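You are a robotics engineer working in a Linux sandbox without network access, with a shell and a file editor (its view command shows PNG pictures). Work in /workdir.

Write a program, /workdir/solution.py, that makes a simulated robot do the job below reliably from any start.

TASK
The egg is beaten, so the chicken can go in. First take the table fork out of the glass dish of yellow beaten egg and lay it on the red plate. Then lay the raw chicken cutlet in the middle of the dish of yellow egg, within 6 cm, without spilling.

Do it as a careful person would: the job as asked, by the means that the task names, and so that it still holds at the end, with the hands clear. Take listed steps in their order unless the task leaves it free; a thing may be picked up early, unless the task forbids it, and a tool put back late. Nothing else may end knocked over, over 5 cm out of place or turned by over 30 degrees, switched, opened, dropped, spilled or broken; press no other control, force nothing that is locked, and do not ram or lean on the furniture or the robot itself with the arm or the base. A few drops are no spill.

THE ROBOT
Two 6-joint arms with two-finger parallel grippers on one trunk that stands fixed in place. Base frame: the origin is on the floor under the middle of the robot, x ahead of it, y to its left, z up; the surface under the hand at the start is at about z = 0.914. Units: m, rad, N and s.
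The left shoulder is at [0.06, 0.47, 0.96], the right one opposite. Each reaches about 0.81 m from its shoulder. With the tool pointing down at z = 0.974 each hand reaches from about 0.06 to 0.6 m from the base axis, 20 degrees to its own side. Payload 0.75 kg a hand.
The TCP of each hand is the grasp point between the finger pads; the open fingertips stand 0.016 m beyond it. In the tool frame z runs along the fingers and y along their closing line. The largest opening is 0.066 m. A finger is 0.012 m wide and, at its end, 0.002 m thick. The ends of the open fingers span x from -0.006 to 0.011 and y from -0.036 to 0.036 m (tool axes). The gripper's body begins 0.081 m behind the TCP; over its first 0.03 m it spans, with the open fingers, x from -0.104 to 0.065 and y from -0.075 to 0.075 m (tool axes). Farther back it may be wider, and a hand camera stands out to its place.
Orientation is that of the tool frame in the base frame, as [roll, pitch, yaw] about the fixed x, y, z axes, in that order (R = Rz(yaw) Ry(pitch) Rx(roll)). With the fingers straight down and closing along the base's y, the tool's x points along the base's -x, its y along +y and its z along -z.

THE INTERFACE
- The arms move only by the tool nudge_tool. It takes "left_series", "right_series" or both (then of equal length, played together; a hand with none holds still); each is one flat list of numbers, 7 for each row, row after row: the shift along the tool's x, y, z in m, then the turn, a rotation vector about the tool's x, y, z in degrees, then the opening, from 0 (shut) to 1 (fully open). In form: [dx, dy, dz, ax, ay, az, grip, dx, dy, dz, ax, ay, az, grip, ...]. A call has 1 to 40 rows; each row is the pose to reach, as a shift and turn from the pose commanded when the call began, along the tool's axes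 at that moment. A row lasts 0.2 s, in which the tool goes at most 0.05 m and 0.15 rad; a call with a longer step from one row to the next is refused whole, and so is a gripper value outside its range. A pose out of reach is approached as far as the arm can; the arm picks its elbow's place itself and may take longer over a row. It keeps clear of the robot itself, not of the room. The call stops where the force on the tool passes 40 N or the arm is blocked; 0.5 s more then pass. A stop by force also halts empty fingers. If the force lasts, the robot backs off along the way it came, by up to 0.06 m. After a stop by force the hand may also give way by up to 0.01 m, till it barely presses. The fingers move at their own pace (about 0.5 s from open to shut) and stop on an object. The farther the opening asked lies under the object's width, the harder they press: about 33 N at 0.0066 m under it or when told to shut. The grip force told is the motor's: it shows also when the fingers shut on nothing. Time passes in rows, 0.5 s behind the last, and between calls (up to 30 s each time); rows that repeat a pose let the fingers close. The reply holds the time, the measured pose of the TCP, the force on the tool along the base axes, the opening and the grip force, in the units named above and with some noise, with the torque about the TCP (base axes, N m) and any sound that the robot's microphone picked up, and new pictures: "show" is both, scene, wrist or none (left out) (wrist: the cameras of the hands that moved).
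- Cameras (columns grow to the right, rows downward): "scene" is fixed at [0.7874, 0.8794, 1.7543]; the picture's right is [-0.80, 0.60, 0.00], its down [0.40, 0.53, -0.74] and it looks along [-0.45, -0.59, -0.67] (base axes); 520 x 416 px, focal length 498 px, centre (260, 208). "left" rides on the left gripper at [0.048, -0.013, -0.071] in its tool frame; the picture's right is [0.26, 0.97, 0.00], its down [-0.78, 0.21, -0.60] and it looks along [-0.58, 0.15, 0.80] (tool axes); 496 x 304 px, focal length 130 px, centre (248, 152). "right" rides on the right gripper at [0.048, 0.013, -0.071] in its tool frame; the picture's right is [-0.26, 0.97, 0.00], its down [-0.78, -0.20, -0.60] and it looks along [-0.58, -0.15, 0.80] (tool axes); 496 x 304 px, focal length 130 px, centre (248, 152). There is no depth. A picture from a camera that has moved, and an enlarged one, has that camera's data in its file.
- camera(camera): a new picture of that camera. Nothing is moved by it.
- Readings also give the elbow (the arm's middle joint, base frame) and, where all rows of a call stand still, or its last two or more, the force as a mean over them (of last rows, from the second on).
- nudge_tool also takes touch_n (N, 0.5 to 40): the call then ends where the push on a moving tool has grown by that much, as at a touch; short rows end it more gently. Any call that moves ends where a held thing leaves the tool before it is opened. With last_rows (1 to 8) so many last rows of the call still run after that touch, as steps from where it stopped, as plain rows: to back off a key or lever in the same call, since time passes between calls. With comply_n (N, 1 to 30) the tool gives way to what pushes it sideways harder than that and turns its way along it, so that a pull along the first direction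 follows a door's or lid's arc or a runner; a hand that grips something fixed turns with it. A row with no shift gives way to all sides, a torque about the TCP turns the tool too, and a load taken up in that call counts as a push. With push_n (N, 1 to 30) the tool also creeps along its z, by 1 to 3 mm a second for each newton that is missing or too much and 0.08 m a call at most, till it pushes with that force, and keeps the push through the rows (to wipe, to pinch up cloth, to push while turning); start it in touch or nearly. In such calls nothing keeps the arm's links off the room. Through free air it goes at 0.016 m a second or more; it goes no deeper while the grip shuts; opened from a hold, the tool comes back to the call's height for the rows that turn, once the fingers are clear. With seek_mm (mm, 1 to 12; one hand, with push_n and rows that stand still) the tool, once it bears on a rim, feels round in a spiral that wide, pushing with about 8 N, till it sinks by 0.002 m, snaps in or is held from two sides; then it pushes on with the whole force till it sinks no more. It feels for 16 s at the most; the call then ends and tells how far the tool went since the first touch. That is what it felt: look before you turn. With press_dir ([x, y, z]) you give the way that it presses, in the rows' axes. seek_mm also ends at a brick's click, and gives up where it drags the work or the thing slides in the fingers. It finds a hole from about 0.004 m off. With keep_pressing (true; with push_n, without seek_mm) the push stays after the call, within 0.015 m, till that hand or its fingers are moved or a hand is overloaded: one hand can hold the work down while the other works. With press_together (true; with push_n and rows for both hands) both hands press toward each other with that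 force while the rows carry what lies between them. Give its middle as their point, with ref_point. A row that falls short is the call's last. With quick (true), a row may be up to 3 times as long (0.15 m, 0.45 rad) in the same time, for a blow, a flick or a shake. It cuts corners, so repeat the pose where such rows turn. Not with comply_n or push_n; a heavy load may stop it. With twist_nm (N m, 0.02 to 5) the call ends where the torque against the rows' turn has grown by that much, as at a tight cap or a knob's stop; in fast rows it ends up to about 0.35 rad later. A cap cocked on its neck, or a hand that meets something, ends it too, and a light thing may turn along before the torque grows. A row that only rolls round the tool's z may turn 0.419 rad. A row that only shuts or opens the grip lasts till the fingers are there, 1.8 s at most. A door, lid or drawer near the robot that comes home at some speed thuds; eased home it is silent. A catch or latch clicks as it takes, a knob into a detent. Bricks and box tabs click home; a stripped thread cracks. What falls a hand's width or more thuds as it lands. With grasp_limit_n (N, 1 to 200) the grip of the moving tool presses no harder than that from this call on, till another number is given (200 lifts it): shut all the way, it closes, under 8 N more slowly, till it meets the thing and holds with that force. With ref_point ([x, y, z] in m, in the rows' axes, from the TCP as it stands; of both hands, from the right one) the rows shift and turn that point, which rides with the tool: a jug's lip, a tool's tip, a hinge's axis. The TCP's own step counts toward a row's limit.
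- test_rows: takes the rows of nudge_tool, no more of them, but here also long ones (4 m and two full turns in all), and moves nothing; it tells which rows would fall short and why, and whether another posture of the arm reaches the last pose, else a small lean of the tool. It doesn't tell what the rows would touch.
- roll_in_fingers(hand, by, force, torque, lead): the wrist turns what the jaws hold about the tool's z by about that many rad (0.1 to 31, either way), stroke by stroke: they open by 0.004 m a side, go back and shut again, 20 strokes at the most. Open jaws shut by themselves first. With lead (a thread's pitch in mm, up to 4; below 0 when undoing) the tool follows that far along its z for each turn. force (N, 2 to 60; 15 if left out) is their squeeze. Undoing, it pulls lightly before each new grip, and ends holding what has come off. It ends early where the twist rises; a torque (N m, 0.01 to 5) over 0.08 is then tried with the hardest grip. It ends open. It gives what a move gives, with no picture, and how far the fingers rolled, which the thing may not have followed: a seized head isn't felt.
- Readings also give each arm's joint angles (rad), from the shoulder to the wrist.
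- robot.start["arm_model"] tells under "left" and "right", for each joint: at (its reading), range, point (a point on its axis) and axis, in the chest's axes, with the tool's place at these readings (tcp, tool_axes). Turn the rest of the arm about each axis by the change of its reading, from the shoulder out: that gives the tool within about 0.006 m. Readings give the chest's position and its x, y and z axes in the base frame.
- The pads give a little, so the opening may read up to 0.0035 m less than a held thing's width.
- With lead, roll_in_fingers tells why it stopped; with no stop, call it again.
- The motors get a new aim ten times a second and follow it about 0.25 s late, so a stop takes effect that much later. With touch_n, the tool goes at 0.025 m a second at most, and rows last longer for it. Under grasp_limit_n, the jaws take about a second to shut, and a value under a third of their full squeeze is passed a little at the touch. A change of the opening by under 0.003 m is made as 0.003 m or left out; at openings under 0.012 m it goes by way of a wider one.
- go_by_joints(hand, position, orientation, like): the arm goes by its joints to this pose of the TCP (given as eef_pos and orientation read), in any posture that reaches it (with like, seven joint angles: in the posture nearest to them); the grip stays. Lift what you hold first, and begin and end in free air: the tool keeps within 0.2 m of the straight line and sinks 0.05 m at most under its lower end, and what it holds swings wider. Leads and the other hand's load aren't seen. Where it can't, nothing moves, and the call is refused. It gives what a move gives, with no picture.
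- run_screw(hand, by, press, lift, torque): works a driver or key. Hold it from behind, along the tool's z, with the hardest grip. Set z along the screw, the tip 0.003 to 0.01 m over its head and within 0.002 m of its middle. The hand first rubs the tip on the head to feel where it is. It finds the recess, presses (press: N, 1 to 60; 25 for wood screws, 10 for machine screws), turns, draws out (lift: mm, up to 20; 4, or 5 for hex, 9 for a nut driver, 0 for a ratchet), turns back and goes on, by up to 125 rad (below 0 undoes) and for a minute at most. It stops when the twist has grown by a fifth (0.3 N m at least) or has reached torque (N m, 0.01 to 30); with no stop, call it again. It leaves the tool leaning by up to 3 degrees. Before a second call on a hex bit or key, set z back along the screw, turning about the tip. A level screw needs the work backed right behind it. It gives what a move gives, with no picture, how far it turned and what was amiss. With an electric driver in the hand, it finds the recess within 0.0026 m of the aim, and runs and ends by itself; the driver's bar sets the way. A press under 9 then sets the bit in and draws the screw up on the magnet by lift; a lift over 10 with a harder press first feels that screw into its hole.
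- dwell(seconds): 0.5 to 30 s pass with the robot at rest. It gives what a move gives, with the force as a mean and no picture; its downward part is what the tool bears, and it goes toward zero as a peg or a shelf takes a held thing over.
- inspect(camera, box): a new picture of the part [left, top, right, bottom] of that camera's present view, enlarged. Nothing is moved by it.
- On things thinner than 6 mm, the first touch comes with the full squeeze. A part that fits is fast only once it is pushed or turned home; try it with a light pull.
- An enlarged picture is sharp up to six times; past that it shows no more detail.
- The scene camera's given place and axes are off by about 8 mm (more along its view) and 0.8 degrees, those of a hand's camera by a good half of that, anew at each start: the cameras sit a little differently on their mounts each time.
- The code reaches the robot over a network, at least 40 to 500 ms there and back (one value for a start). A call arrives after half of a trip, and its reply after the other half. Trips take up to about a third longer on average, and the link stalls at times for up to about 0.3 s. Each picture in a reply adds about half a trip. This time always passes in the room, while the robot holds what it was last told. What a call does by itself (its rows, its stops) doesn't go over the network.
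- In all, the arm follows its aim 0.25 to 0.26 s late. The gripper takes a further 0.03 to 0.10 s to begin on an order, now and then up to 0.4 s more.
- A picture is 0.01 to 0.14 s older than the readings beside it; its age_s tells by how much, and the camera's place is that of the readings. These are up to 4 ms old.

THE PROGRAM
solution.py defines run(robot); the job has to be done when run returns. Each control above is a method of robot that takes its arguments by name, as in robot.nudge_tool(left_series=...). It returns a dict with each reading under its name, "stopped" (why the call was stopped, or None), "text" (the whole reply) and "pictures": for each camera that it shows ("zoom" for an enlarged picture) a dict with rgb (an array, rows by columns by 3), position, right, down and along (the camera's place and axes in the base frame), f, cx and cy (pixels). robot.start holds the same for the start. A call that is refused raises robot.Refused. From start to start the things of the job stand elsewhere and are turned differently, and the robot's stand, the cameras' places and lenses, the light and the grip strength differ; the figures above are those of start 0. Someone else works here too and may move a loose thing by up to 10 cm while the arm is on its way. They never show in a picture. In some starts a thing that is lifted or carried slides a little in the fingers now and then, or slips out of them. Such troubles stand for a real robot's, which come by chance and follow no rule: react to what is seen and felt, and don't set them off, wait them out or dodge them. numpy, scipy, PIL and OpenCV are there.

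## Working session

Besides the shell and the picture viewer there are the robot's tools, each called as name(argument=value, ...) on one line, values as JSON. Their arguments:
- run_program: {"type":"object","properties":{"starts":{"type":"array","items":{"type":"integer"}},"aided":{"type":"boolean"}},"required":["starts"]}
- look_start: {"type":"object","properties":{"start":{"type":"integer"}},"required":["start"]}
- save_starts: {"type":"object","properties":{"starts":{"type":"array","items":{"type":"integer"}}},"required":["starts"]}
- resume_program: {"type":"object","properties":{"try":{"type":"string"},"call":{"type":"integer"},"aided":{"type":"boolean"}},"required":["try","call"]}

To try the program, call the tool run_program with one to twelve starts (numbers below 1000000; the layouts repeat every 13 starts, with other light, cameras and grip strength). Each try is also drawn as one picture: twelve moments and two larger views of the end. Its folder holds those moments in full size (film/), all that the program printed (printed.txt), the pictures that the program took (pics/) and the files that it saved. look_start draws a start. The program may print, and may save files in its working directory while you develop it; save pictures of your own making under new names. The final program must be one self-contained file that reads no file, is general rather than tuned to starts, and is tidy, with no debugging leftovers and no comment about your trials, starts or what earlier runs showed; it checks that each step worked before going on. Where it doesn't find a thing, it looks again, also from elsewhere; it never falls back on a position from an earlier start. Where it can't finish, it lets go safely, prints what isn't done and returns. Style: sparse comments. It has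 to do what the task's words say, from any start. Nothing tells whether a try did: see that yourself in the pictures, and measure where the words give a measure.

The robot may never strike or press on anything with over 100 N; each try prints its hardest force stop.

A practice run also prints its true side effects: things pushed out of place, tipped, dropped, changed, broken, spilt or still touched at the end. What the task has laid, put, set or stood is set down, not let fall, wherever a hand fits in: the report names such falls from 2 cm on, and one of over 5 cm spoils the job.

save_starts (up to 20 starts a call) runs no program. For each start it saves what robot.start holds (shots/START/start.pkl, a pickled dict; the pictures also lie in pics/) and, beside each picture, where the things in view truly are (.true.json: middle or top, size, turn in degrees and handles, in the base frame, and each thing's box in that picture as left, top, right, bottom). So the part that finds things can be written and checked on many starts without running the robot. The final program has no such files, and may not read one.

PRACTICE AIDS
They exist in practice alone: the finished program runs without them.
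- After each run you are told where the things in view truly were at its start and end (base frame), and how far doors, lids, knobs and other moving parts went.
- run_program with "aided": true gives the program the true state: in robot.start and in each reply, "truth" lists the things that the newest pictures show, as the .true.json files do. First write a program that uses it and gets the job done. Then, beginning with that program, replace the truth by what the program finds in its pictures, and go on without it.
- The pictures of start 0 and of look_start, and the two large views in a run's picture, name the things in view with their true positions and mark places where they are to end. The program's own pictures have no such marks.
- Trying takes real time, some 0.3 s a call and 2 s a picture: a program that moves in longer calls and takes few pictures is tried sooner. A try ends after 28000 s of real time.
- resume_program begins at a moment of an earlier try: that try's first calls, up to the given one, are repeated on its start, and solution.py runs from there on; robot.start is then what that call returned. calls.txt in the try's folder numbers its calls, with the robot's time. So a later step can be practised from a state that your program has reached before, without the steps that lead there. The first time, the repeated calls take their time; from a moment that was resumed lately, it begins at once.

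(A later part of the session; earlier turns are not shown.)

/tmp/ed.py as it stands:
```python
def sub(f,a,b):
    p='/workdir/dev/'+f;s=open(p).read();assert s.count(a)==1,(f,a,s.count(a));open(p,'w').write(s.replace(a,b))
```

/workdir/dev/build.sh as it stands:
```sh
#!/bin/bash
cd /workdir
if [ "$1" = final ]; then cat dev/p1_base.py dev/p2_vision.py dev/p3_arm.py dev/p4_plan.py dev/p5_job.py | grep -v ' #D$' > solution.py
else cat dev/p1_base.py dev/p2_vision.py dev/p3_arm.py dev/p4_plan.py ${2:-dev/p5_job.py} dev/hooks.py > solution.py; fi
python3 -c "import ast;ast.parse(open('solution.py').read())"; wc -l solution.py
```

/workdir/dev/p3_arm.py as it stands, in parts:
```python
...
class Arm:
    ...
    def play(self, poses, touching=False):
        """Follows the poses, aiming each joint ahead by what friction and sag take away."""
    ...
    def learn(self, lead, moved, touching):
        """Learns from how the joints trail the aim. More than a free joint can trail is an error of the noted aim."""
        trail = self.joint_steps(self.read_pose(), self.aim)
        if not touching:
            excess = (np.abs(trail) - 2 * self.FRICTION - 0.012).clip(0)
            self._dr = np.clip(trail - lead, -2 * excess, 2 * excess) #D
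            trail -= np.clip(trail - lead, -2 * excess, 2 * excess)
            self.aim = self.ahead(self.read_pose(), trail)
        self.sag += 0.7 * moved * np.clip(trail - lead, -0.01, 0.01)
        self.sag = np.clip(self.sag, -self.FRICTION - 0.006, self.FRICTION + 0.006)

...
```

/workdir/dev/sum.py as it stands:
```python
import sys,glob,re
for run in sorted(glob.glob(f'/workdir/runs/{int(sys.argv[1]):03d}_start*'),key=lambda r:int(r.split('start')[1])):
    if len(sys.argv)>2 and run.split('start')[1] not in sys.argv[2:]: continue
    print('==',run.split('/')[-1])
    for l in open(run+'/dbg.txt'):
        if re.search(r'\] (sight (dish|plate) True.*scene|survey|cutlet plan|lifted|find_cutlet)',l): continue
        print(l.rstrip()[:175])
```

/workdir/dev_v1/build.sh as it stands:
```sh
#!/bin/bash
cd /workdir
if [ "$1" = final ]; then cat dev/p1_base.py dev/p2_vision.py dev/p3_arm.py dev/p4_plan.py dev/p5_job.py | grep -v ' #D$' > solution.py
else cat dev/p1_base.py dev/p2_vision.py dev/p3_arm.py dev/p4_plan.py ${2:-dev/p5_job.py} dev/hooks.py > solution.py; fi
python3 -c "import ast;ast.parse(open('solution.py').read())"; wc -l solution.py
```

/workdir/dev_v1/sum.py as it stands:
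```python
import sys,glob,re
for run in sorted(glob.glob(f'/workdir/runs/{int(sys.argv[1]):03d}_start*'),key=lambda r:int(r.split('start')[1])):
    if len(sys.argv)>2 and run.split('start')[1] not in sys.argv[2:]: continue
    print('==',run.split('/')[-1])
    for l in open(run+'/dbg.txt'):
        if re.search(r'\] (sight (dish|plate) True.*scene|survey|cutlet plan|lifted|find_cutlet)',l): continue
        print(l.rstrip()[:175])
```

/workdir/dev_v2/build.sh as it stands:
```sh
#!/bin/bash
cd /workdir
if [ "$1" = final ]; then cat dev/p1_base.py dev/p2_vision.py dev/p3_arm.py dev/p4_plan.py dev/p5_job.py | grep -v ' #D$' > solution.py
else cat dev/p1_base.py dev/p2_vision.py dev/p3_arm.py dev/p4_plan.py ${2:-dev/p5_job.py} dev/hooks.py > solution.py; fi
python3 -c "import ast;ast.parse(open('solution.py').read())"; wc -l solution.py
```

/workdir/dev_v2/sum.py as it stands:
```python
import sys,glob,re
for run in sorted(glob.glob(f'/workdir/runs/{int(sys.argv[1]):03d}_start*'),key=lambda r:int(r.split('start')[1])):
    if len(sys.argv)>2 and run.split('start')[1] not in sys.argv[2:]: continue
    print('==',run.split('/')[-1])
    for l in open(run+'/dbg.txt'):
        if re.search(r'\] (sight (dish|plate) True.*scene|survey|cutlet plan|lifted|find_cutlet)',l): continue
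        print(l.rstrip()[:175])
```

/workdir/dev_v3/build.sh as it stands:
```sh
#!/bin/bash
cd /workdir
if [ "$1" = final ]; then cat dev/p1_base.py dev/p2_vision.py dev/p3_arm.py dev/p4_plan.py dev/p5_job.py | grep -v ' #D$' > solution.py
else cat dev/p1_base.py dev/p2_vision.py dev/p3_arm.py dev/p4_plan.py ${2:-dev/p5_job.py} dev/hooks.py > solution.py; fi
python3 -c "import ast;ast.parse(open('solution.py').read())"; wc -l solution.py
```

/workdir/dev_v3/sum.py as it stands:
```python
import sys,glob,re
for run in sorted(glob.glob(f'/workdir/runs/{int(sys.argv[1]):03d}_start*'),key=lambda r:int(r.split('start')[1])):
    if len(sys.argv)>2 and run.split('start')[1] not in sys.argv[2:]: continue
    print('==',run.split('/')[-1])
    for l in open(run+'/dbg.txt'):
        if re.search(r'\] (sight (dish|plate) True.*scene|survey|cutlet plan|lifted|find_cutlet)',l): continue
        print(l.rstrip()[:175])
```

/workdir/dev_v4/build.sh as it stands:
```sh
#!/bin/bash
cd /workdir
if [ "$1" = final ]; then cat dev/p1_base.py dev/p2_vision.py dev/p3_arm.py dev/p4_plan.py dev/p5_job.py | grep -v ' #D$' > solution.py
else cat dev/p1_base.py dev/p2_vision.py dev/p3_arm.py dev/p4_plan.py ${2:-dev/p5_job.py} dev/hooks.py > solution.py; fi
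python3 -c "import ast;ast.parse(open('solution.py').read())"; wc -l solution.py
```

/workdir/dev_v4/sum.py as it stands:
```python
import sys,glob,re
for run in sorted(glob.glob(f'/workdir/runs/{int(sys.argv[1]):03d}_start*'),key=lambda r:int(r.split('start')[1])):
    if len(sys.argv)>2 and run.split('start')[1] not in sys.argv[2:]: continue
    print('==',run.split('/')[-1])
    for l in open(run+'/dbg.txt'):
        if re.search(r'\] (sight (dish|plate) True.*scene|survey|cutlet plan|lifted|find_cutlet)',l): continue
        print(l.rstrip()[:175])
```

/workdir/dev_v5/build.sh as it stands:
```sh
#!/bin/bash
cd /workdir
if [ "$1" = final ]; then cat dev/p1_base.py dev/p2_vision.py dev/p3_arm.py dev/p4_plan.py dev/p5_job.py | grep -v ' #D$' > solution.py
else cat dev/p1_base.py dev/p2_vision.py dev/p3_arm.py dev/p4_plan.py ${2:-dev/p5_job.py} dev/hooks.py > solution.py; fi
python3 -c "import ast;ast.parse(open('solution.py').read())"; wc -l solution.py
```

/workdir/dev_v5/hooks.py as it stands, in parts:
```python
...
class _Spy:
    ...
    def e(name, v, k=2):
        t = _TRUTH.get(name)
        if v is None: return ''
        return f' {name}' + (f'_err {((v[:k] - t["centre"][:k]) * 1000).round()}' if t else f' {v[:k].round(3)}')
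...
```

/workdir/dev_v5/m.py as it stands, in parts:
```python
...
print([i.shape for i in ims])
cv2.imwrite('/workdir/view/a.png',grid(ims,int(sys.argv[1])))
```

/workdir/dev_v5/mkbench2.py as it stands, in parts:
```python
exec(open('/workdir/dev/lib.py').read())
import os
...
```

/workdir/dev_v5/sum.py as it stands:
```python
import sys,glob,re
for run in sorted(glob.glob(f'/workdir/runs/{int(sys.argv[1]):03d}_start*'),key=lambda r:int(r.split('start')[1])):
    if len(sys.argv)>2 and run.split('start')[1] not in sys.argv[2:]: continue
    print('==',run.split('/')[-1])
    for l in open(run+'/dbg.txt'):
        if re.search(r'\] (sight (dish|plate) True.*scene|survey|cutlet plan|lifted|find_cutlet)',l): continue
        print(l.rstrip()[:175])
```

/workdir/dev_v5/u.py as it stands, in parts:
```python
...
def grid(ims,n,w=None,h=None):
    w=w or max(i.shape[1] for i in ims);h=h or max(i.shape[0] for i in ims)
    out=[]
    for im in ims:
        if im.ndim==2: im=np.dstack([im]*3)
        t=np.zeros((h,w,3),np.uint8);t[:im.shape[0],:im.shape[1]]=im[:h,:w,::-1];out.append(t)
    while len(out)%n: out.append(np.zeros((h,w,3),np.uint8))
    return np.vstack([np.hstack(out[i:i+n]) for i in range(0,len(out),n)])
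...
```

```bash
cd /workdir && python3 - <<'EOF'
exec(open('/tmp/ed.py').read())
sub('p3_arm.py','''            excess = (np.abs(trail) - 2 * self.FRICTION - 0.012).clip(0)
            self._dr = np.clip(trail - lead, -2 * excess, 2 * excess) #D
            trail -= np.clip(trail - lead, -2 * excess, 2 * excess)
''','''            excess = (np.abs(trail) - 2 * self.FRICTION - 0.012).max()
            self._dr = np.clip(excess / 0.015, 0, 1) * (trail - lead) #D
            trail += np.clip(excess / 0.015, 0, 1) * (lead - trail)
''')
EOF
dev/build.sh
cat > /tmp/k.py <<'EOF'
import sys,glob,re,numpy as np
for r in sorted(glob.glob(f'/workdir/runs/{int(sys.argv[1]):03d}_start*')):
    T=[];D=[]
    for l in open(r+'/play.txt'):
        w=l.split();e,d=[np.array(x.split(),float) for x in re.findall(r'\[(.*?)\]',l)]
        if w[2]=='1': T.append(f'{np.hypot(*e[:2]):.0f}/{e[2]:.0f}')
        if np.abs(d).max()>4: D.append(f'{w[0]}{w[1]}:{np.abs(d).max():.0f}@{np.abs(d).argmax()}')
    print(r[-3:],'xy/z',' '.join(T),'| drift',' '.join(D))
EOF
```

```text
1431 solution.py
```

run_program(starts=[234,161,236], aided=true)

```text
start 234: the program ran to its end; ended at 201 s after 98 calls; force stops 0; side effects: none; picture: runs/045_start234/film.png
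truly, at the start (base frame, m): table fork middle [0.438, 0.202, 0.963], turned 165.0 degrees; red side plate middle [0.49, -0.17, 0.928], turned -107.0 degrees; chicken cutlet middle [0.357, -0.05, 0.921]; egg pie dish middle [0.367, 0.265, 0.94], turned -161.0 degrees; nozzle cap middle [0.336, 0.552, 1.096], turned -80.0 degrees; oil squeeze bottle middle [0.336, 0.552, 1.0], turned -80.0 degrees; vinegar squeeze bottle middle [0.395, 0.56, 0.972], turned -80.0 degrees; cayenne jar lid middle [0.559, 0.516, 1.014], turned -38.0 degrees; lid middle [0.354, 0.626, 1.109], turned -90.0 degrees; cayenne pepper jar middle [0.559, 0.516, 0.966], turned -38.0 degrees; olive oil bottle middle [0.354, 0.626, 1.015], turned -90.0 degrees
truly, at the end (base frame, m): table fork middle [0.488, -0.162, 0.949], turned -70.0 degrees; red side plate middle [0.49, -0.17, 0.928], turned -107.0 degrees; chicken cutlet middle [0.367, 0.255, 0.926]; egg pie dish middle [0.365, 0.267, 0.94], turned -158.0 degrees; nozzle cap middle [0.336, 0.552, 1.096], turned -80.0 degrees; lid middle [0.354, 0.626, 1.109], turned -90.0 degrees; oil squeeze bottle middle [0.336, 0.552, 1.0], turned -80.0 degrees; olive oil bottle middle [0.354, 0.626, 1.015], turned -90.0 degrees; vinegar squeeze bottle middle [0.395, 0.56, 0.972], turned -80.0 degrees; cayenne jar lid middle [0.559, 0.516, 1.014], turned -38.0 degrees; cayenne pepper jar middle [0.559, 0.516, 0.966], turned -38.0 degrees
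truly, parts that move: utensil unit top drawer slides from 0 (shut) to 460 (open) mm: 0 at the start, 0 to 0 on the way, 0 at the end

start 161: the program ran to its end; ended at 170 s after 101 calls; force stops 0; side effects: none; picture: runs/045_start161/film.png
truly, at the start (base frame, m): table fork middle [0.524, 0.251, 0.963], turned 175.0 degrees; red side plate middle [0.523, -0.074, 0.928], turned -127.0 degrees; chicken cutlet middle [0.407, 0.0, 0.921]; egg pie dish middle [0.444, 0.301, 0.94], turned -151.0 degrees; nozzle cap middle [0.386, 0.602, 1.096], turned -80.0 degrees; oil squeeze bottle middle [0.386, 0.602, 1.0], turned -80.0 degrees; nozzle cap middle [0.445, 0.61, 1.041], turned -80.0 degrees
truly, at the end (base frame, m): table fork middle [0.517, -0.048, 0.948], turned -83.0 degrees; red side plate middle [0.523, -0.074, 0.928], turned -127.0 degrees; chicken cutlet middle [0.443, 0.296, 0.926]; egg pie dish middle [0.442, 0.3, 0.94], turned -149.0 degrees; nozzle cap middle [0.386, 0.602, 1.096], turned -80.0 degrees; oil squeeze bottle middle [0.386, 0.602, 1.0], turned -80.0 degrees; lid middle [0.404, 0.676, 1.109], turned -90.0 degrees; nozzle cap middle [0.445, 0.61, 1.041], turned -80.0 degrees; olive oil bottle middle [0.404, 0.676, 1.015], turned -90.0 degrees; vinegar squeeze bottle middle [0.445, 0.61, 0.972], turned -80.0 degrees; cayenne jar lid middle [0.609, 0.566, 1.014], turned -38.0 degrees
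truly, parts that move: utensil unit top drawer slides from 0 (shut) to 460 (open) mm: 0 at the start, 0 to 0 on the way, 0 at the end

start 236: the program ran to its end; ended at 219 s after 103 calls; force stops 0; side effects: none; picture: runs/045_start236/film.png
truly, at the start (base frame, m): table fork middle [0.399, 0.265, 0.963], turned 146.0 degrees; red side plate middle [0.496, -0.026, 0.928], turned -143.0 degrees; chicken cutlet middle [0.357, 0.05, 0.921]; egg pie dish middle [0.353, 0.347, 0.94], turned -180.0 degrees; nozzle cap middle [0.336, 0.652, 1.096], turned -80.0 degrees; nozzle cap middle [0.395, 0.66, 1.041], turned -80.0 degrees; oil squeeze bottle middle [0.336, 0.652, 1.0], turned -80.0 degrees; vinegar squeeze bottle middle [0.395, 0.66, 0.972], turned -80.0 degrees; lid middle [0.354, 0.726, 1.109], turned -90.0 degrees; olive oil bottle middle [0.354, 0.726, 1.015], turned -90.0 degrees
truly, at the end (base frame, m): table fork middle [0.481, -0.004, 0.936], turned -68.0 degrees; red side plate middle [0.496, -0.025, 0.928], turned -142.0 degrees; chicken cutlet middle [0.349, 0.332, 0.926]; egg pie dish middle [0.353, 0.347, 0.94], turned 180.0 degrees; nozzle cap middle [0.336, 0.652, 1.096], turned -80.0 degrees; oil squeeze bottle middle [0.336, 0.652, 1.0], turned -80.0 degrees; nozzle cap middle [0.395, 0.66, 1.041], turned -80.0 degrees; lid middle [0.354, 0.726, 1.109], turned -90.0 degrees; vinegar squeeze bottle middle [0.395, 0.66, 0.972], turned -80.0 degrees; olive oil bottle middle [0.354, 0.726, 1.015], turned -90.0 degrees
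Looking again: the left arm stopped in row 10 (left hand): the held thing left the tool; the commanded pose is now the measured one
```

```bash
cd /workdir && python3 /tmp/k.py 45; cat runs/045_start*/printed.txt
```

```text
161 xy/z 1/-2 1/-0 1/3 1/0 1/4 1/0 | drift 2r:43@0
234 xy/z 0/-1 0/-0 1/3 1/0 3/-0 2/0 | drift 2r:38@0 32l:11@0 36l:44@5 70l:60@0 75l:6@1 87l:5@3 94l:10@5 95l:20@0
236 xy/z 1/-0 0/-1 0/-0 2/11 1/8 3/1 | drift 77l:22@0 100l:31@0
Looking again: the left arm stopped in row 10 (left hand): the held thing left the tool; the commanded pose is now the measured one
```

```bash
cd /workdir && python3 dev/sum.py 45 236 | grep -v 'sight \|plan\|\] lay' | cut -c1-150 | head -24
```

```text
== 045_start236
[9 15s] find_fork [ 0.3771  0.2567  0.9553  5.3683 -0.445   3.177 ] 0.51 | fork [0.399, 0.265, 0.963] 2.548 21
[11 23s] sight_fork [0.3989 0.2488 0.9646 8.8148 0.306  0.1911] 0.77 seen 1.00 | fork [0.399, 0.265, 0.963] 2.548 21
[13 27s] sight_fork [0.3995 0.2562 0.9623 8.7942 0.351  0.0125] 0.47 seen 0.56 | fork [0.399, 0.265, 0.963] 2.548 21
[16 33s] at grasp [0.4581 0.2134 0.9881] [0.4579 0.2127 0.986 ] | fork [0.399, 0.265, 0.963] 2.548 21 F [1.2, -1.8, 5.6]
[17 36s] shut 0.0109 | fork [0.398, 0.265, 0.963] 2.531 21
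[20 41s] slid_fork 0.0118 32.2 leg 4 | fork [0.414, 0.253, 1.005] 2.566 53
  [23] l 10 [0.4577, 0.2123, 0.989] [6.0, -4.1, 5.0] 0.0013 19.2 stopped in row 10 (left hand): the held thing left the tool; the commanded pose is no
[23 47s] TROUBLE the left arm stopped in row 10 (left hand): the held thing left the tool; the commanded pose is now the measured one
[31 62s] rolled_fork [0.3841 0.2563 0.9485 2.3426 0.3274 3.2277] 0.54 | fork [0.392, 0.28, 0.947] 2.426 162
[33 70s] sight_fork [0.3914 0.2752 0.9466 2.3377 0.3359 3.0644] 0.58 seen 0.89 | fork [0.392, 0.28, 0.947] 2.426 162
[36 76s] at grasp [0.4409 0.2239 0.9818] [0.4408 0.2236 0.9788] | fork [0.392, 0.28, 0.947] 2.426 162 F [20.7, -13.0, 3.5]
[37 79s] shut 0.0134 | fork [0.391, 0.28, 0.947] 2.409 162
[39 83s] slid_fork 0.0147 1.8 leg 3 | fork [0.404, 0.269, 0.984] 2.391 140
[43 91s] back_fork 0.0141 | fork [0.392, 0.282, 0.947] 2.374 162
[72 146s] at lay [0.463  0.0543 0.9573] [0.4638 0.0531 0.9679] 0.0147 | fork [0.485, -0.02, 0.943] -1.222 178 F [1.5, -1.7, 9.1]
[79 161s] find_fork [ 0.4799 -0.0191  0.9363  5.1112  0.0357  3.1767] 0.73 | fork [0.481, -0.004, 0.936] -1.187 178
[82 172s] sight_cutlet cutlet_err [ -6. -13.]
[85 177s] at cutlet [0.345  0.0421 0.9316] [0.3452 0.0428 0.9396] | fork [0.481, -0.004, 0.936] -1.187 178 F [1.7, -2.1, 19.9]
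  [87] l 4 [0.3458, 0.0428, 0.94] [3.3, -5.0, 3.2] 0.0342 2.1 stopped in row 3 (left hand): the held thing left the tool; the commanded pose is now th
[87 184s] fold 0.0342 2.1 [0.3458 0.0428 0.94  ]
[95 201s] at egg [0.3467 0.334  0.9409] [0.3452 0.3314 0.9495] 0.0243 | fork [0.481, -0.004, 0.936] -1.187 178 F [1.6, -0.1, 6.3]
[102 212s] find_fork [ 0.4803 -0.0203  0.9362  5.1071  0.0415  3.1668] 0.71 | fork [0.481, -0.004, 0.936] -1.187 178
```

```bash
cd /workdir && dev/build.sh final && grep -n 'dbg\|_VERBOSE\|#D\|open(\|pickle\|truth\|_dr\b' solution.py; awk 'length>120{print FILENAME": "FNR}' solution.py; sed -n '/    def play/,/    def move/p' solution.py; rm -rf dev_v6; cp -r dev dev_v6; cp solution.py dev_v6/final_v6.py
```

```text
1357 solution.py
    def play(self, poses, touching=False):
        """Follows the poses, aiming each joint ahead by what friction and sag take away."""
        last = self.read_pose()
        lead = self.joint_steps(last, self.aim)
        aims, run = [self.aim], np.zeros(6)
        for tcp, axes in poses:
            pose = tcp, self.tilt.T @ axes
            step = self.joint_steps(last, pose)
            run = np.where(run * step > 0, run + step, step)
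            lead = np.where(np.abs(run) > 0.002, self.sag + np.sign(run) * self.FRICTION, lead)
            aims += between(aims[-1], self.ahead(pose, lead))
            last = pose
        for first in range(1, len(aims), 40):
            self.send(aims[first:first + 40])
        if np.abs(step).max() < 0.05:
            self.learn(lead, np.abs(run) > 0.002, touching)

    def learn(self, lead, moved, touching):
        """Learns from how the joints trail the aim. More than a free joint can trail is an error of the noted aim."""
        trail = self.joint_steps(self.read_pose(), self.aim)
        if not touching:
            excess = (np.abs(trail) - 2 * self.FRICTION - 0.012).max()
            trail += np.clip(excess / 0.015, 0, 1) * (lead - trail)
            self.aim = self.ahead(self.read_pose(), trail)
        self.sag += 0.7 * moved * np.clip(trail - lead, -0.01, 0.01)
        self.sag = np.clip(self.sag, -self.FRICTION - 0.006, self.FRICTION + 0.006)

    def move(self, tcp, axes=None, pace=0.04, within=0.008, tries=3):
```

run_program(starts=[247,248,249,250,251,252,253,254,255,256,257,258])

```text
start 247: the program ran to its end; ended at 289 s after 127 calls; force stops 0; side effects: none; picture: runs/046_start247/film.png
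truly, at the start (base frame, m): table fork middle [0.438, 0.202, 0.963], turned 165.0 degrees; red side plate middle [0.49, -0.17, 0.928], turned -107.0 degrees; chicken cutlet middle [0.357, -0.05, 0.921]; egg pie dish middle [0.367, 0.265, 0.94], turned -161.0 degrees; nozzle cap middle [0.336, 0.552, 1.096], turned -80.0 degrees; oil squeeze bottle middle [0.336, 0.552, 1.0], turned -80.0 degrees; nozzle cap middle [0.395, 0.56, 1.041], turned -80.0 degrees; vinegar squeeze bottle middle [0.395, 0.56, 0.972], turned -80.0 degrees; cayenne jar lid middle [0.559, 0.516, 1.014], turned -38.0 degrees; lid middle [0.354, 0.626, 1.109], turned -90.0 degrees; cayenne pepper jar middle [0.559, 0.516, 0.966], turned -38.0 degrees; olive oil bottle middle [0.354, 0.626, 1.015], turned -90.0 degrees
truly, at the end (base frame, m): table fork middle [0.481, -0.144, 0.948], turned -71.0 degrees; red side plate middle [0.49, -0.17, 0.928], turned -107.0 degrees; chicken cutlet middle [0.367, 0.261, 0.926]; egg pie dish middle [0.365, 0.266, 0.94], turned -160.0 degrees; nozzle cap middle [0.336, 0.552, 1.096], turned -80.0 degrees; lid middle [0.354, 0.626, 1.109], turned -90.0 degrees; oil squeeze bottle middle [0.336, 0.552, 1.0], turned -80.0 degrees; nozzle cap middle [0.395, 0.56, 1.041], turned -80.0 degrees; olive oil bottle middle [0.354, 0.626, 1.015], turned -90.0 degrees; vinegar squeeze bottle middle [0.395, 0.56, 0.972], turned -80.0 degrees; cayenne jar lid middle [0.559, 0.516, 1.014], turned -38.0 degrees; cayenne pepper jar middle [0.559, 0.516, 0.966], turned -38.0 degrees
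truly, parts that move: utensil unit top drawer slides from 0 (shut) to 460 (open) mm: 0 at the start, 0 to 0 on the way, 0 at the end
Looking again: the left arm stopped in row 3 (left hand): the held thing left the tool; the commanded pose is now the measured one
Looking again: the left arm stopped in row 1 (left hand): the held thing left the tool; the commanded pose is now the measured one

start 248: the program ran to its end; ended at 125 s after 68 calls; force stops 0; side effects: none; picture: runs/046_start248/film.png
truly, at the start (base frame, m): table fork middle [0.412, 0.394, 0.963], turned -92.0 degrees; red side plate middle [0.499, 0.004, 0.928], turned -2.0 degrees; chicken cutlet middle [0.357, 0.0, 0.921]; egg pie dish middle [0.366, 0.312, 0.94], turned -58.0 degrees; nozzle cap middle [0.336, 0.602, 1.096], turned -80.0 degrees; nozzle cap middle [0.395, 0.61, 1.041], turned -80.0 degrees; oil squeeze bottle middle [0.336, 0.602, 1.0], turned -80.0 degrees; vinegar squeeze bottle middle [0.395, 0.61, 0.972], turned -80.0 degrees; cayenne jar lid middle [0.559, 0.566, 1.014], turned -38.0 degrees; lid middle [0.354, 0.676, 1.109], turned -90.0 degrees; cayenne pepper jar middle [0.559, 0.566, 0.966], turned -38.0 degrees; olive oil bottle middle [0.354, 0.676, 1.015], turned -90.0 degrees
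truly, at the end (base frame, m): table fork middle [0.482, 0.03, 0.948], turned -58.0 degrees; red side plate middle [0.499, 0.004, 0.928], turned -2.0 degrees; chicken cutlet middle [0.369, 0.302, 0.926]; egg pie dish middle [0.366, 0.312, 0.94], turned -59.0 degrees; nozzle cap middle [0.336, 0.602, 1.096], turned -80.0 degrees; lid middle [0.354, 0.676, 1.109], turned -90.0 degrees; oil squeeze bottle middle [0.336, 0.602, 1.0], turned -80.0 degrees; nozzle cap middle [0.395, 0.61, 1.041], turned -80.0 degrees; olive oil bottle middle [0.354, 0.676, 1.015], turned -90.0 degrees; vinegar squeeze bottle middle [0.395, 0.61, 0.972], turned -80.0 degrees; cayenne jar lid middle [0.559, 0.566, 1.014], turned -38.0 degrees; cayenne pepper jar middle [0.559, 0.566, 0.966], turned -38.0 degrees

start 249: the program ran to its end; ended at 126 s after 68 calls; force stops 0; side effects: none; picture: runs/046_start249/film.png
truly, at the start (base frame, m): table fork middle [0.399, 0.265, 0.963], turned 146.0 degrees; red side plate middle [0.496, -0.026, 0.928], turned -143.0 degrees; chicken cutlet middle [0.357, 0.05, 0.921]; egg pie dish middle [0.353, 0.347, 0.94], turned -180.0 degrees; nozzle cap middle [0.336, 0.652, 1.096], turned -80.0 degrees; oil squeeze bottle middle [0.336, 0.652, 1.0], turned -80.0 degrees; nozzle cap middle [0.395, 0.66, 1.041], turned -80.0 degrees; vinegar squeeze bottle middle [0.395, 0.66, 0.972], turned -80.0 degrees; lid middle [0.354, 0.726, 1.109], turned -90.0 degrees
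truly, at the end (base frame, m): table fork middle [0.489, 0.007, 0.947], turned -78.0 degrees; red side plate middle [0.496, -0.026, 0.928], turned -143.0 degrees; chicken cutlet middle [0.348, 0.335, 0.926]; egg pie dish middle [0.353, 0.347, 0.94], turned -180.0 degrees; nozzle cap middle [0.336, 0.652, 1.096], turned -80.0 degrees; oil squeeze bottle middle [0.336, 0.652, 1.0], turned -80.0 degrees; nozzle cap middle [0.395, 0.66, 1.041], turned -80.0 degrees; lid middle [0.354, 0.726, 1.109], turned -90.0 degrees; vinegar squeeze bottle middle [0.395, 0.66, 0.972], turned -80.0 degrees; olive oil bottle middle [0.354, 0.726, 1.015], turned -90.0 degrees

start 250: the program ran to its end; ended at 188 s after 85 calls; force stops 0; side effects: none; picture: runs/046_start250/film.png
truly, at the start (base frame, m): table fork middle [0.39, 0.37, 0.963], turned -53.0 degrees; red side plate middle [0.511, -0.052, 0.928], turned -22.0 degrees; chicken cutlet middle [0.357, 0.0, 0.921]; egg pie dish middle [0.406, 0.277, 0.94], turned -19.0 degrees; nozzle cap middle [0.336, 0.602, 1.096], turned -80.0 degrees; nozzle cap middle [0.395, 0.61, 1.041], turned -80.0 degrees; oil squeeze bottle middle [0.336, 0.602, 1.0], turned -80.0 degrees; vinegar squeeze bottle middle [0.395, 0.61, 0.972], turned -80.0 degrees; lid middle [0.354, 0.676, 1.109], turned -90.0 degrees; cayenne jar lid middle [0.56, 0.566, 1.014], turned -38.0 degrees; cayenne pepper jar middle [0.56, 0.566, 0.966], turned -38.0 degrees; olive oil bottle middle [0.354, 0.676, 1.015], turned -90.0 degrees
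truly, at the end (base frame, m): table fork middle [0.5, -0.023, 0.948], turned -61.0 degrees; red side plate middle [0.511, -0.052, 0.928], turned -22.0 degrees; chicken cutlet middle [0.409, 0.27, 0.926]; egg pie dish middle [0.406, 0.277, 0.94], turned -19.0 degrees; nozzle cap middle [0.336, 0.602, 1.096], turned -80.0 degrees; oil squeeze bottle middle [0.336, 0.602, 1.0], turned -80.0 degrees; lid middle [0.354, 0.676, 1.109], turned -90.0 degrees; nozzle cap middle [0.395, 0.61, 1.041], turned -80.0 degrees; olive oil bottle middle [0.354, 0.676, 1.015], turned -90.0 degrees; vinegar squeeze bottle middle [0.395, 0.61, 0.972], turned -80.0 degrees; cayenne jar lid middle [0.56, 0.566, 1.014], turned -38.0 degrees; cayenne pepper jar middle [0.56, 0.566, 0.966], turned -38.0 degrees
truly, parts that move: utensil unit top drawer slides from 0 (shut) to 460 (open) mm: 0 at the start, 0 to 0 on the way, 0 at the end

start 251: the program ran to its end; ended at 172 s after 76 calls; force stops 0; side effects: none; picture: runs/046_start251/film.png
truly, at the start (base frame, m): table fork middle [0.303, 0.27, 0.963], turned -10.0 degrees; red side plate middle [0.53, -0.151, 0.928], turned 95.0 degrees; chicken cutlet middle [0.357, 0.0, 0.921]; egg pie dish middle [0.378, 0.213, 0.94], turned 23.0 degrees; oil squeeze bottle middle [0.336, 0.602, 1.0], turned -80.0 degrees
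truly, at the end (base frame, m): table fork middle [0.513, -0.125, 0.948], turned -49.0 degrees; red side plate middle [0.53, -0.151, 0.928], turned 95.0 degrees; chicken cutlet middle [0.383, 0.212, 0.926]; egg pie dish middle [0.378, 0.213, 0.94], turned 23.0 degrees; oil squeeze bottle middle [0.336, 0.602, 1.0], turned -80.0 degrees; nozzle cap middle [0.395, 0.61, 1.041], turned -80.0 degrees; olive oil bottle middle [0.354, 0.676, 1.015], turned -90.0 degrees; vinegar squeeze bottle middle [0.395, 0.61, 0.972], turned -80.0 degrees; cayenne jar lid middle [0.56, 0.566, 1.014], turned -38.0 degrees; cayenne pepper jar middle [0.56, 0.566, 0.966], turned -38.0 degrees
truly, parts that move: utensil unit top drawer slides from 0 (shut) to 460 (open) mm: 0 at the start, 0 to 0 on the way, 0 at the end

start 252: the program ran to its end; ended at 227 s after 115 calls; force stops 0; side effects: none; picture: runs/046_start252/film.png
truly, at the start (base frame, m): table fork middle [0.524, 0.251, 0.963], turned 175.0 degrees; red side plate middle [0.523, -0.074, 0.928], turned -127.0 degrees; chicken cutlet middle [0.407, 0.0, 0.921]; egg pie dish middle [0.444, 0.301, 0.94], turned -151.0 degrees; lid middle [0.404, 0.676, 1.109], turned -90.0 degrees; olive oil bottle middle [0.404, 0.676, 1.015], turned -90.0 degrees; nozzle cap middle [0.386, 0.602, 1.096], turned -80.0 degrees; oil squeeze bottle middle [0.386, 0.602, 1.0], turned -80.0 degrees; nozzle cap middle [0.445, 0.61, 1.041], turned -80.0 degrees; vinegar squeeze bottle middle [0.445, 0.61, 0.972], turned -80.0 degrees; cayenne jar lid middle [0.61, 0.566, 1.014], turned -38.0 degrees; cayenne pepper jar middle [0.61, 0.566, 0.966], turned -38.0 degrees
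truly, at the end (base frame, m): table fork middle [0.515, -0.046, 0.948], turned -73.0 degrees; red side plate middle [0.523, -0.074, 0.928], turned -127.0 degrees; chicken cutlet middle [0.448, 0.298, 0.926]; egg pie dish middle [0.447, 0.298, 0.94], turned -151.0 degrees; nozzle cap middle [0.386, 0.602, 1.096], turned -80.0 degrees; oil squeeze bottle middle [0.386, 0.602, 1.0], turned -80.0 degrees; lid middle [0.404, 0.676, 1.109], turned -90.0 degrees; nozzle cap middle [0.445, 0.61, 1.041], turned -80.0 degrees; olive oil bottle middle [0.404, 0.676, 1.015], turned -90.0 degrees; vinegar squeeze bottle middle [0.445, 0.61, 0.972], turned -80.0 degrees; cayenne jar lid middle [0.61, 0.566, 1.014], turned -38.0 degrees; cayenne pepper jar middle [0.61, 0.566, 0.966], turned -38.0 degrees
truly, parts that move: utensil unit top drawer slides from 0 (shut) to 460 (open) mm: 0 at the start, 0 to 0 on the way, 0 at the end
Looking again: the left arm stopped in row 4 (left hand): the held thing left the tool; the commanded pose is now the measured one

start 253: the program ran to its end; ended at 141 s after 65 calls; force stops 0; side effects: none; picture: runs/046_start253/film.png
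truly, at the start (base frame, m): table fork middle [0.336, 0.395, 0.963], turned -20.0 degrees; red side plate middle [0.479, -0.101, 0.928], turned -144.0 degrees; chicken cutlet middle [0.357, 0.0, 0.921]; egg pie dish middle [0.401, 0.326, 0.94], turned 14.0 degrees; nozzle cap middle [0.336, 0.602, 1.096], turned -80.0 degrees; oil squeeze bottle middle [0.336, 0.602, 1.0], turned -80.0 degrees; nozzle cap middle [0.395, 0.61, 1.041], turned -80.0 degrees; vinegar squeeze bottle middle [0.395, 0.61, 0.972], turned -80.0 degrees; cayenne jar lid middle [0.559, 0.566, 1.014], turned -38.0 degrees; cayenne pepper jar middle [0.559, 0.566, 0.966], turned -38.0 degrees; olive oil bottle middle [0.354, 0.676, 1.015], turned -90.0 degrees
truly, at the end (base frame, m): table fork middle [0.472, -0.066, 0.947], turned -77.0 degrees; red side plate middle [0.479, -0.101, 0.928], turned -144.0 degrees; chicken cutlet middle [0.401, 0.325, 0.926]; egg pie dish middle [0.401, 0.326, 0.94], turned 14.0 degrees; nozzle cap middle [0.336, 0.602, 1.096], turned -80.0 degrees; oil squeeze bottle middle [0.336, 0.602, 1.0], turned -80.0 degrees; nozzle cap middle [0.395, 0.61, 1.041], turned -80.0 degrees; olive oil bottle middle [0.354, 0.676, 1.015], turned -90.0 degrees; vinegar squeeze bottle middle [0.395, 0.61, 0.972], turned -80.0 degrees; cayenne jar lid middle [0.559, 0.566, 1.014], turned -38.0 degrees; cayenne pepper jar middle [0.559, 0.566, 0.966], turned -38.0 degrees

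start 254: the program ran to its end; ended at 111 s after 64 calls; force stops 0; side effects: none; picture: runs/046_start254/film.png
truly, at the start (base frame, m): table fork middle [0.354, 0.284, 0.963], turned 49.0 degrees; red side plate middle [0.539, -0.006, 0.928], turned 97.0 degrees; chicken cutlet middle [0.357, 0.05, 0.921]; egg pie dish middle [0.442, 0.319, 0.94], turned 83.0 degrees; oil squeeze bottle middle [0.336, 0.652, 1.0], turned -80.0 degrees; nozzle cap middle [0.395, 0.66, 1.041], turned -80.0 degrees; vinegar squeeze bottle middle [0.395, 0.66, 0.972], turned -80.0 degrees; cayenne jar lid middle [0.559, 0.616, 1.014], turned -38.0 degrees
truly, at the end (base frame, m): table fork middle [0.517, 0.015, 0.948], turned -43.0 degrees; red side plate middle [0.539, -0.006, 0.928], turned 97.0 degrees; chicken cutlet middle [0.446, 0.311, 0.926]; egg pie dish middle [0.442, 0.319, 0.94], turned 83.0 degrees; oil squeeze bottle middle [0.336, 0.652, 1.0], turned -80.0 degrees; nozzle cap middle [0.395, 0.66, 1.041], turned -80.0 degrees; vinegar squeeze bottle middle [0.395, 0.66, 0.972], turned -80.0 degrees; olive oil bottle middle [0.354, 0.726, 1.015], turned -90.0 degrees; cayenne jar lid middle [0.559, 0.616, 1.014], turned -38.0 degrees; cayenne pepper jar middle [0.559, 0.616, 0.966], turned -38.0 degrees

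start 255: the program ran to its end; ended at 134 s after 71 calls; force stops 0; side effects: none; picture: runs/046_start255/film.png
truly, at the start (base frame, m): table fork middle [0.523, 0.397, 0.963], turned -142.0 degrees; red side plate middle [0.542, -0.052, 0.928], turned -2.0 degrees; chicken cutlet middle [0.357, 0.05, 0.921]; egg pie dish middle [0.43, 0.379, 0.94], turned -109.0 degrees; nozzle cap middle [0.336, 0.652, 1.096], turned -80.0 degrees; nozzle cap middle [0.395, 0.66, 1.041], turned -80.0 degrees; oil squeeze bottle middle [0.336, 0.652, 1.0], turned -80.0 degrees; vinegar squeeze bottle middle [0.395, 0.66, 0.972], turned -80.0 degrees; olive oil bottle middle [0.354, 0.726, 1.015], turned -90.0 degrees
truly, at the end (base frame, m): table fork middle [0.526, -0.02, 0.947], turned -50.0 degrees; red side plate middle [0.542, -0.052, 0.928], turned -2.0 degrees; chicken cutlet middle [0.434, 0.381, 0.926]; egg pie dish middle [0.43, 0.379, 0.94], turned -109.0 degrees; nozzle cap middle [0.336, 0.652, 1.096], turned -80.0 degrees; oil squeeze bottle middle [0.336, 0.652, 1.0], turned -80.0 degrees; nozzle cap middle [0.395, 0.66, 1.041], turned -80.0 degrees; vinegar squeeze bottle middle [0.395, 0.66, 0.972], turned -80.0 degrees; olive oil bottle middle [0.354, 0.726, 1.015], turned -90.0 degrees

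start 256: the program ran to its end; ended at 116 s after 65 calls; force stops 0; side effects: none; picture: runs/046_start256/film.png
truly, at the start (base frame, m): table fork middle [0.304, 0.172, 0.963], turned 48.0 degrees; red side plate middle [0.496, -0.171, 0.928], turned 92.0 degrees; chicken cutlet middle [0.357, -0.05, 0.921]; egg pie dish middle [0.392, 0.206, 0.94], turned 82.0 degrees; nozzle cap middle [0.336, 0.552, 1.096], turned -80.0 degrees; oil squeeze bottle middle [0.336, 0.552, 1.0], turned -80.0 degrees; nozzle cap middle [0.395, 0.56, 1.041], turned -80.0 degrees; vinegar squeeze bottle middle [0.395, 0.56, 0.972], turned -80.0 degrees; cayenne jar lid middle [0.559, 0.516, 1.014], turned -38.0 degrees
truly, at the end (base frame, m): table fork middle [0.485, -0.138, 0.947], turned -71.0 degrees; red side plate middle [0.496, -0.171, 0.928], turned 92.0 degrees; chicken cutlet middle [0.394, 0.203, 0.926]; egg pie dish middle [0.392, 0.206, 0.94], turned 82.0 degrees; nozzle cap middle [0.336, 0.552, 1.096], turned -80.0 degrees; lid middle [0.354, 0.626, 1.109], turned -90.0 degrees; oil squeeze bottle middle [0.336, 0.552, 1.0], turned -80.0 degrees; nozzle cap middle [0.395, 0.56, 1.041], turned -80.0 degrees; olive oil bottle middle [0.354, 0.626, 1.015], turned -90.0 degrees; vinegar squeeze bottle middle [0.395, 0.56, 0.972], turned -80.0 degrees; cayenne jar lid middle [0.559, 0.516, 1.014], turned -38.0 degrees; cayenne pepper jar middle [0.559, 0.516, 0.966], turned -38.0 degrees
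truly, parts that move: utensil unit top drawer slides from 0 (shut) to 460 (open) mm: 0 at the start, 0 to 0 on the way, 0 at the end

start 257: the program ran to its end; ended at 155 s after 85 calls; force stops 0; side effects: none; picture: runs/046_start257/film.png
truly, at the start (base frame, m): table fork middle [0.53, 0.344, 0.963], turned -140.0 degrees; red side plate middle [0.555, -0.075, 0.928], turned -49.0 degrees; chicken cutlet middle [0.407, 0.0, 0.921]; egg pie dish middle [0.438, 0.323, 0.94], turned -107.0 degrees; lid middle [0.404, 0.676, 1.109], turned -90.0 degrees; olive oil bottle middle [0.404, 0.676, 1.015], turned -90.0 degrees; nozzle cap middle [0.386, 0.602, 1.096], turned -80.0 degrees; oil squeeze bottle middle [0.386, 0.602, 1.0], turned -80.0 degrees; nozzle cap middle [0.445, 0.61, 1.041], turned -80.0 degrees; vinegar squeeze bottle middle [0.445, 0.61, 0.972], turned -80.0 degrees; cayenne jar lid middle [0.609, 0.566, 1.014], turned -38.0 degrees; cayenne pepper jar middle [0.609, 0.566, 0.966], turned -38.0 degrees
truly, at the end (base frame, m): table fork middle [0.545, -0.046, 0.948], turned -68.0 degrees; red side plate middle [0.555, -0.075, 0.928], turned -49.0 degrees; chicken cutlet middle [0.44, 0.316, 0.926]; egg pie dish middle [0.438, 0.323, 0.94], turned -107.0 degrees; nozzle cap middle [0.386, 0.602, 1.096], turned -80.0 degrees; oil squeeze bottle middle [0.386, 0.602, 1.0], turned -80.0 degrees; lid middle [0.404, 0.676, 1.109], turned -90.0 degrees; nozzle cap middle [0.445, 0.61, 1.041], turned -80.0 degrees; olive oil bottle middle [0.404, 0.676, 1.015], turned -90.0 degrees; vinegar squeeze bottle middle [0.445, 0.61, 0.972], turned -80.0 degrees; cayenne jar lid middle [0.609, 0.566, 1.014], turned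 -38.0 degrees
truly, parts that move: utensil unit top drawer slides from 0 (shut) to 460 (open) mm: 0 at the start, 0 to 0 on the way, 0 at the end

start 258: the program ran to its end; ended at 168 s after 85 calls; force stops 0; side effects: none; picture: runs/046_start258/film.png
truly, at the start (base frame, m): table fork middle [0.495, 0.185, 0.963], turned -173.0 degrees; red side plate middle [0.503, -0.162, 0.928], turned 12.0 degrees; chicken cutlet middle [0.357, -0.05, 0.921]; egg pie dish middle [0.406, 0.217, 0.94], turned -139.0 degrees; lid middle [0.354, 0.626, 1.109], turned -90.0 degrees; olive oil bottle middle [0.354, 0.626, 1.015], turned -90.0 degrees; nozzle cap middle [0.336, 0.552, 1.096], turned -80.0 degrees; nozzle cap middle [0.395, 0.56, 1.041], turned -80.0 degrees; oil squeeze bottle middle [0.336, 0.552, 1.0], turned -80.0 degrees; vinegar squeeze bottle middle [0.395, 0.56, 0.972], turned -80.0 degrees; cayenne jar lid middle [0.559, 0.516, 1.014], turned -38.0 degrees; cayenne pepper jar middle [0.559, 0.516, 0.966], turned -38.0 degrees
truly, at the end (base frame, m): table fork middle [0.494, -0.138, 0.948], turned -70.0 degrees; red side plate middle [0.503, -0.162, 0.928], turned 11.0 degrees; chicken cutlet middle [0.407, 0.217, 0.926]; egg pie dish middle [0.406, 0.217, 0.94], turned -140.0 degrees; nozzle cap middle [0.336, 0.552, 1.096], turned -80.0 degrees; lid middle [0.354, 0.626, 1.109], turned -90.0 degrees; oil squeeze bottle middle [0.336, 0.552, 1.0], turned -80.0 degrees; nozzle cap middle [0.395, 0.56, 1.041], turned -80.0 degrees; olive oil bottle middle [0.354, 0.626, 1.015], turned -90.0 degrees; vinegar squeeze bottle middle [0.395, 0.56, 0.972], turned -80.0 degrees; cayenne jar lid middle [0.559,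 0.516, 1.014], turned -38.0 degrees; cayenne pepper jar middle [0.559, 0.516, 0.966], turned -38.0 degrees
```

```bash
cd /workdir && cmp solution.py runs/046_start258/solution.py && cmp solution.py dev_v6/final_v6.py && echo same && python3 - <<'EOF'
import sys;sys.path.insert(0,'/workdir/dev')
from u import *
import glob
ims=[]
for r in sorted(glob.glob('/workdir/runs/046_start*')):
    ps=sorted(glob.glob(r+'/pics/*_zoom.png'))
    for p in ps[-2:]:
        im=cv2.resize(cv2.imread(p),(212,170),interpolation=cv2.INTER_AREA)
        cv2.putText(im,r[-3:],(3,14),0,.5,(0,255,0),1);ims.append(im[...,::-1])
cv2.imwrite('/workdir/view/a.png',grid(ims,6))
ims=[]
for s in (247,252):
    for p in sorted(glob.glob(f'/workdir/runs/046_start{s}/pics/*_zoom.png'))[4:-3]:
        im=cv2.resize(cv2.imread(p),(160,112),interpolation=cv2.INTER_AREA)
        cv2.putText(im,f'{s}:'+p.split('/')[-1][:3],(3,12),0,.4,(0,255,0),1);ims.append(im[...,::-1])
cv2.imwrite('/workdir/view/b.png',grid(ims,8))
EOF
```

```text
same
```

View /workdir/view/a.png

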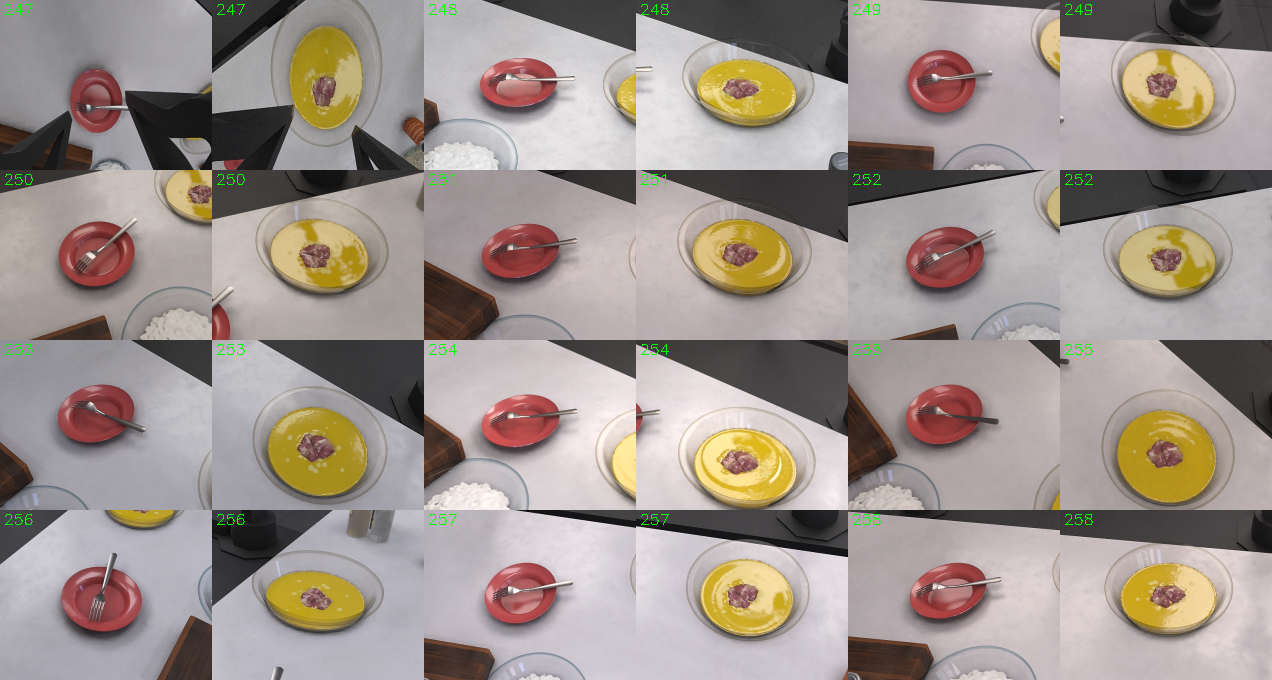

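View /workdir/view/b.png

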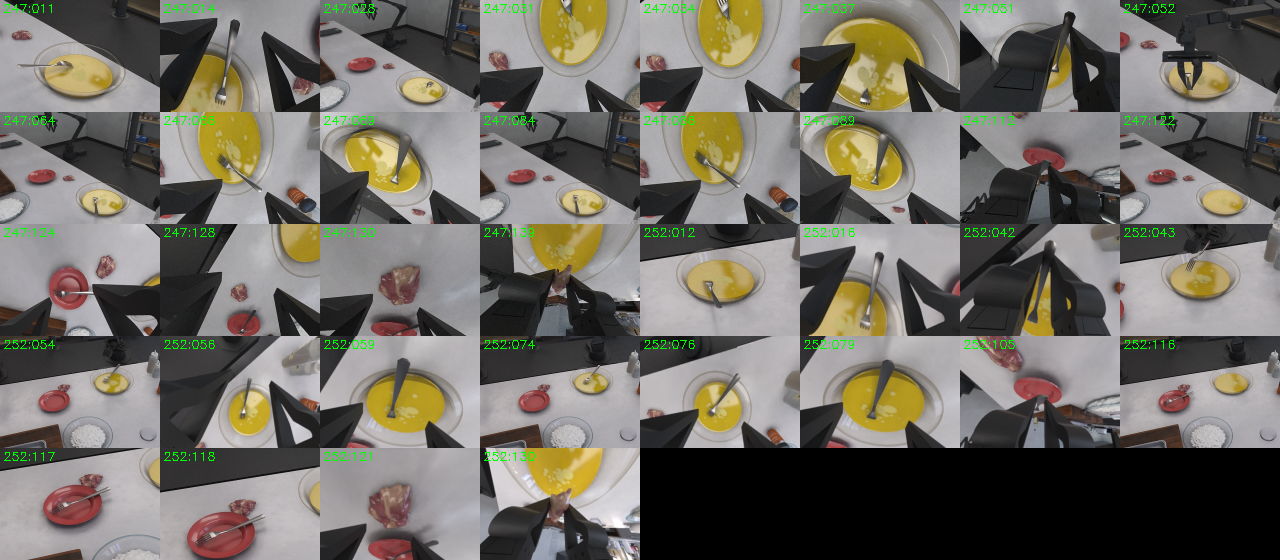

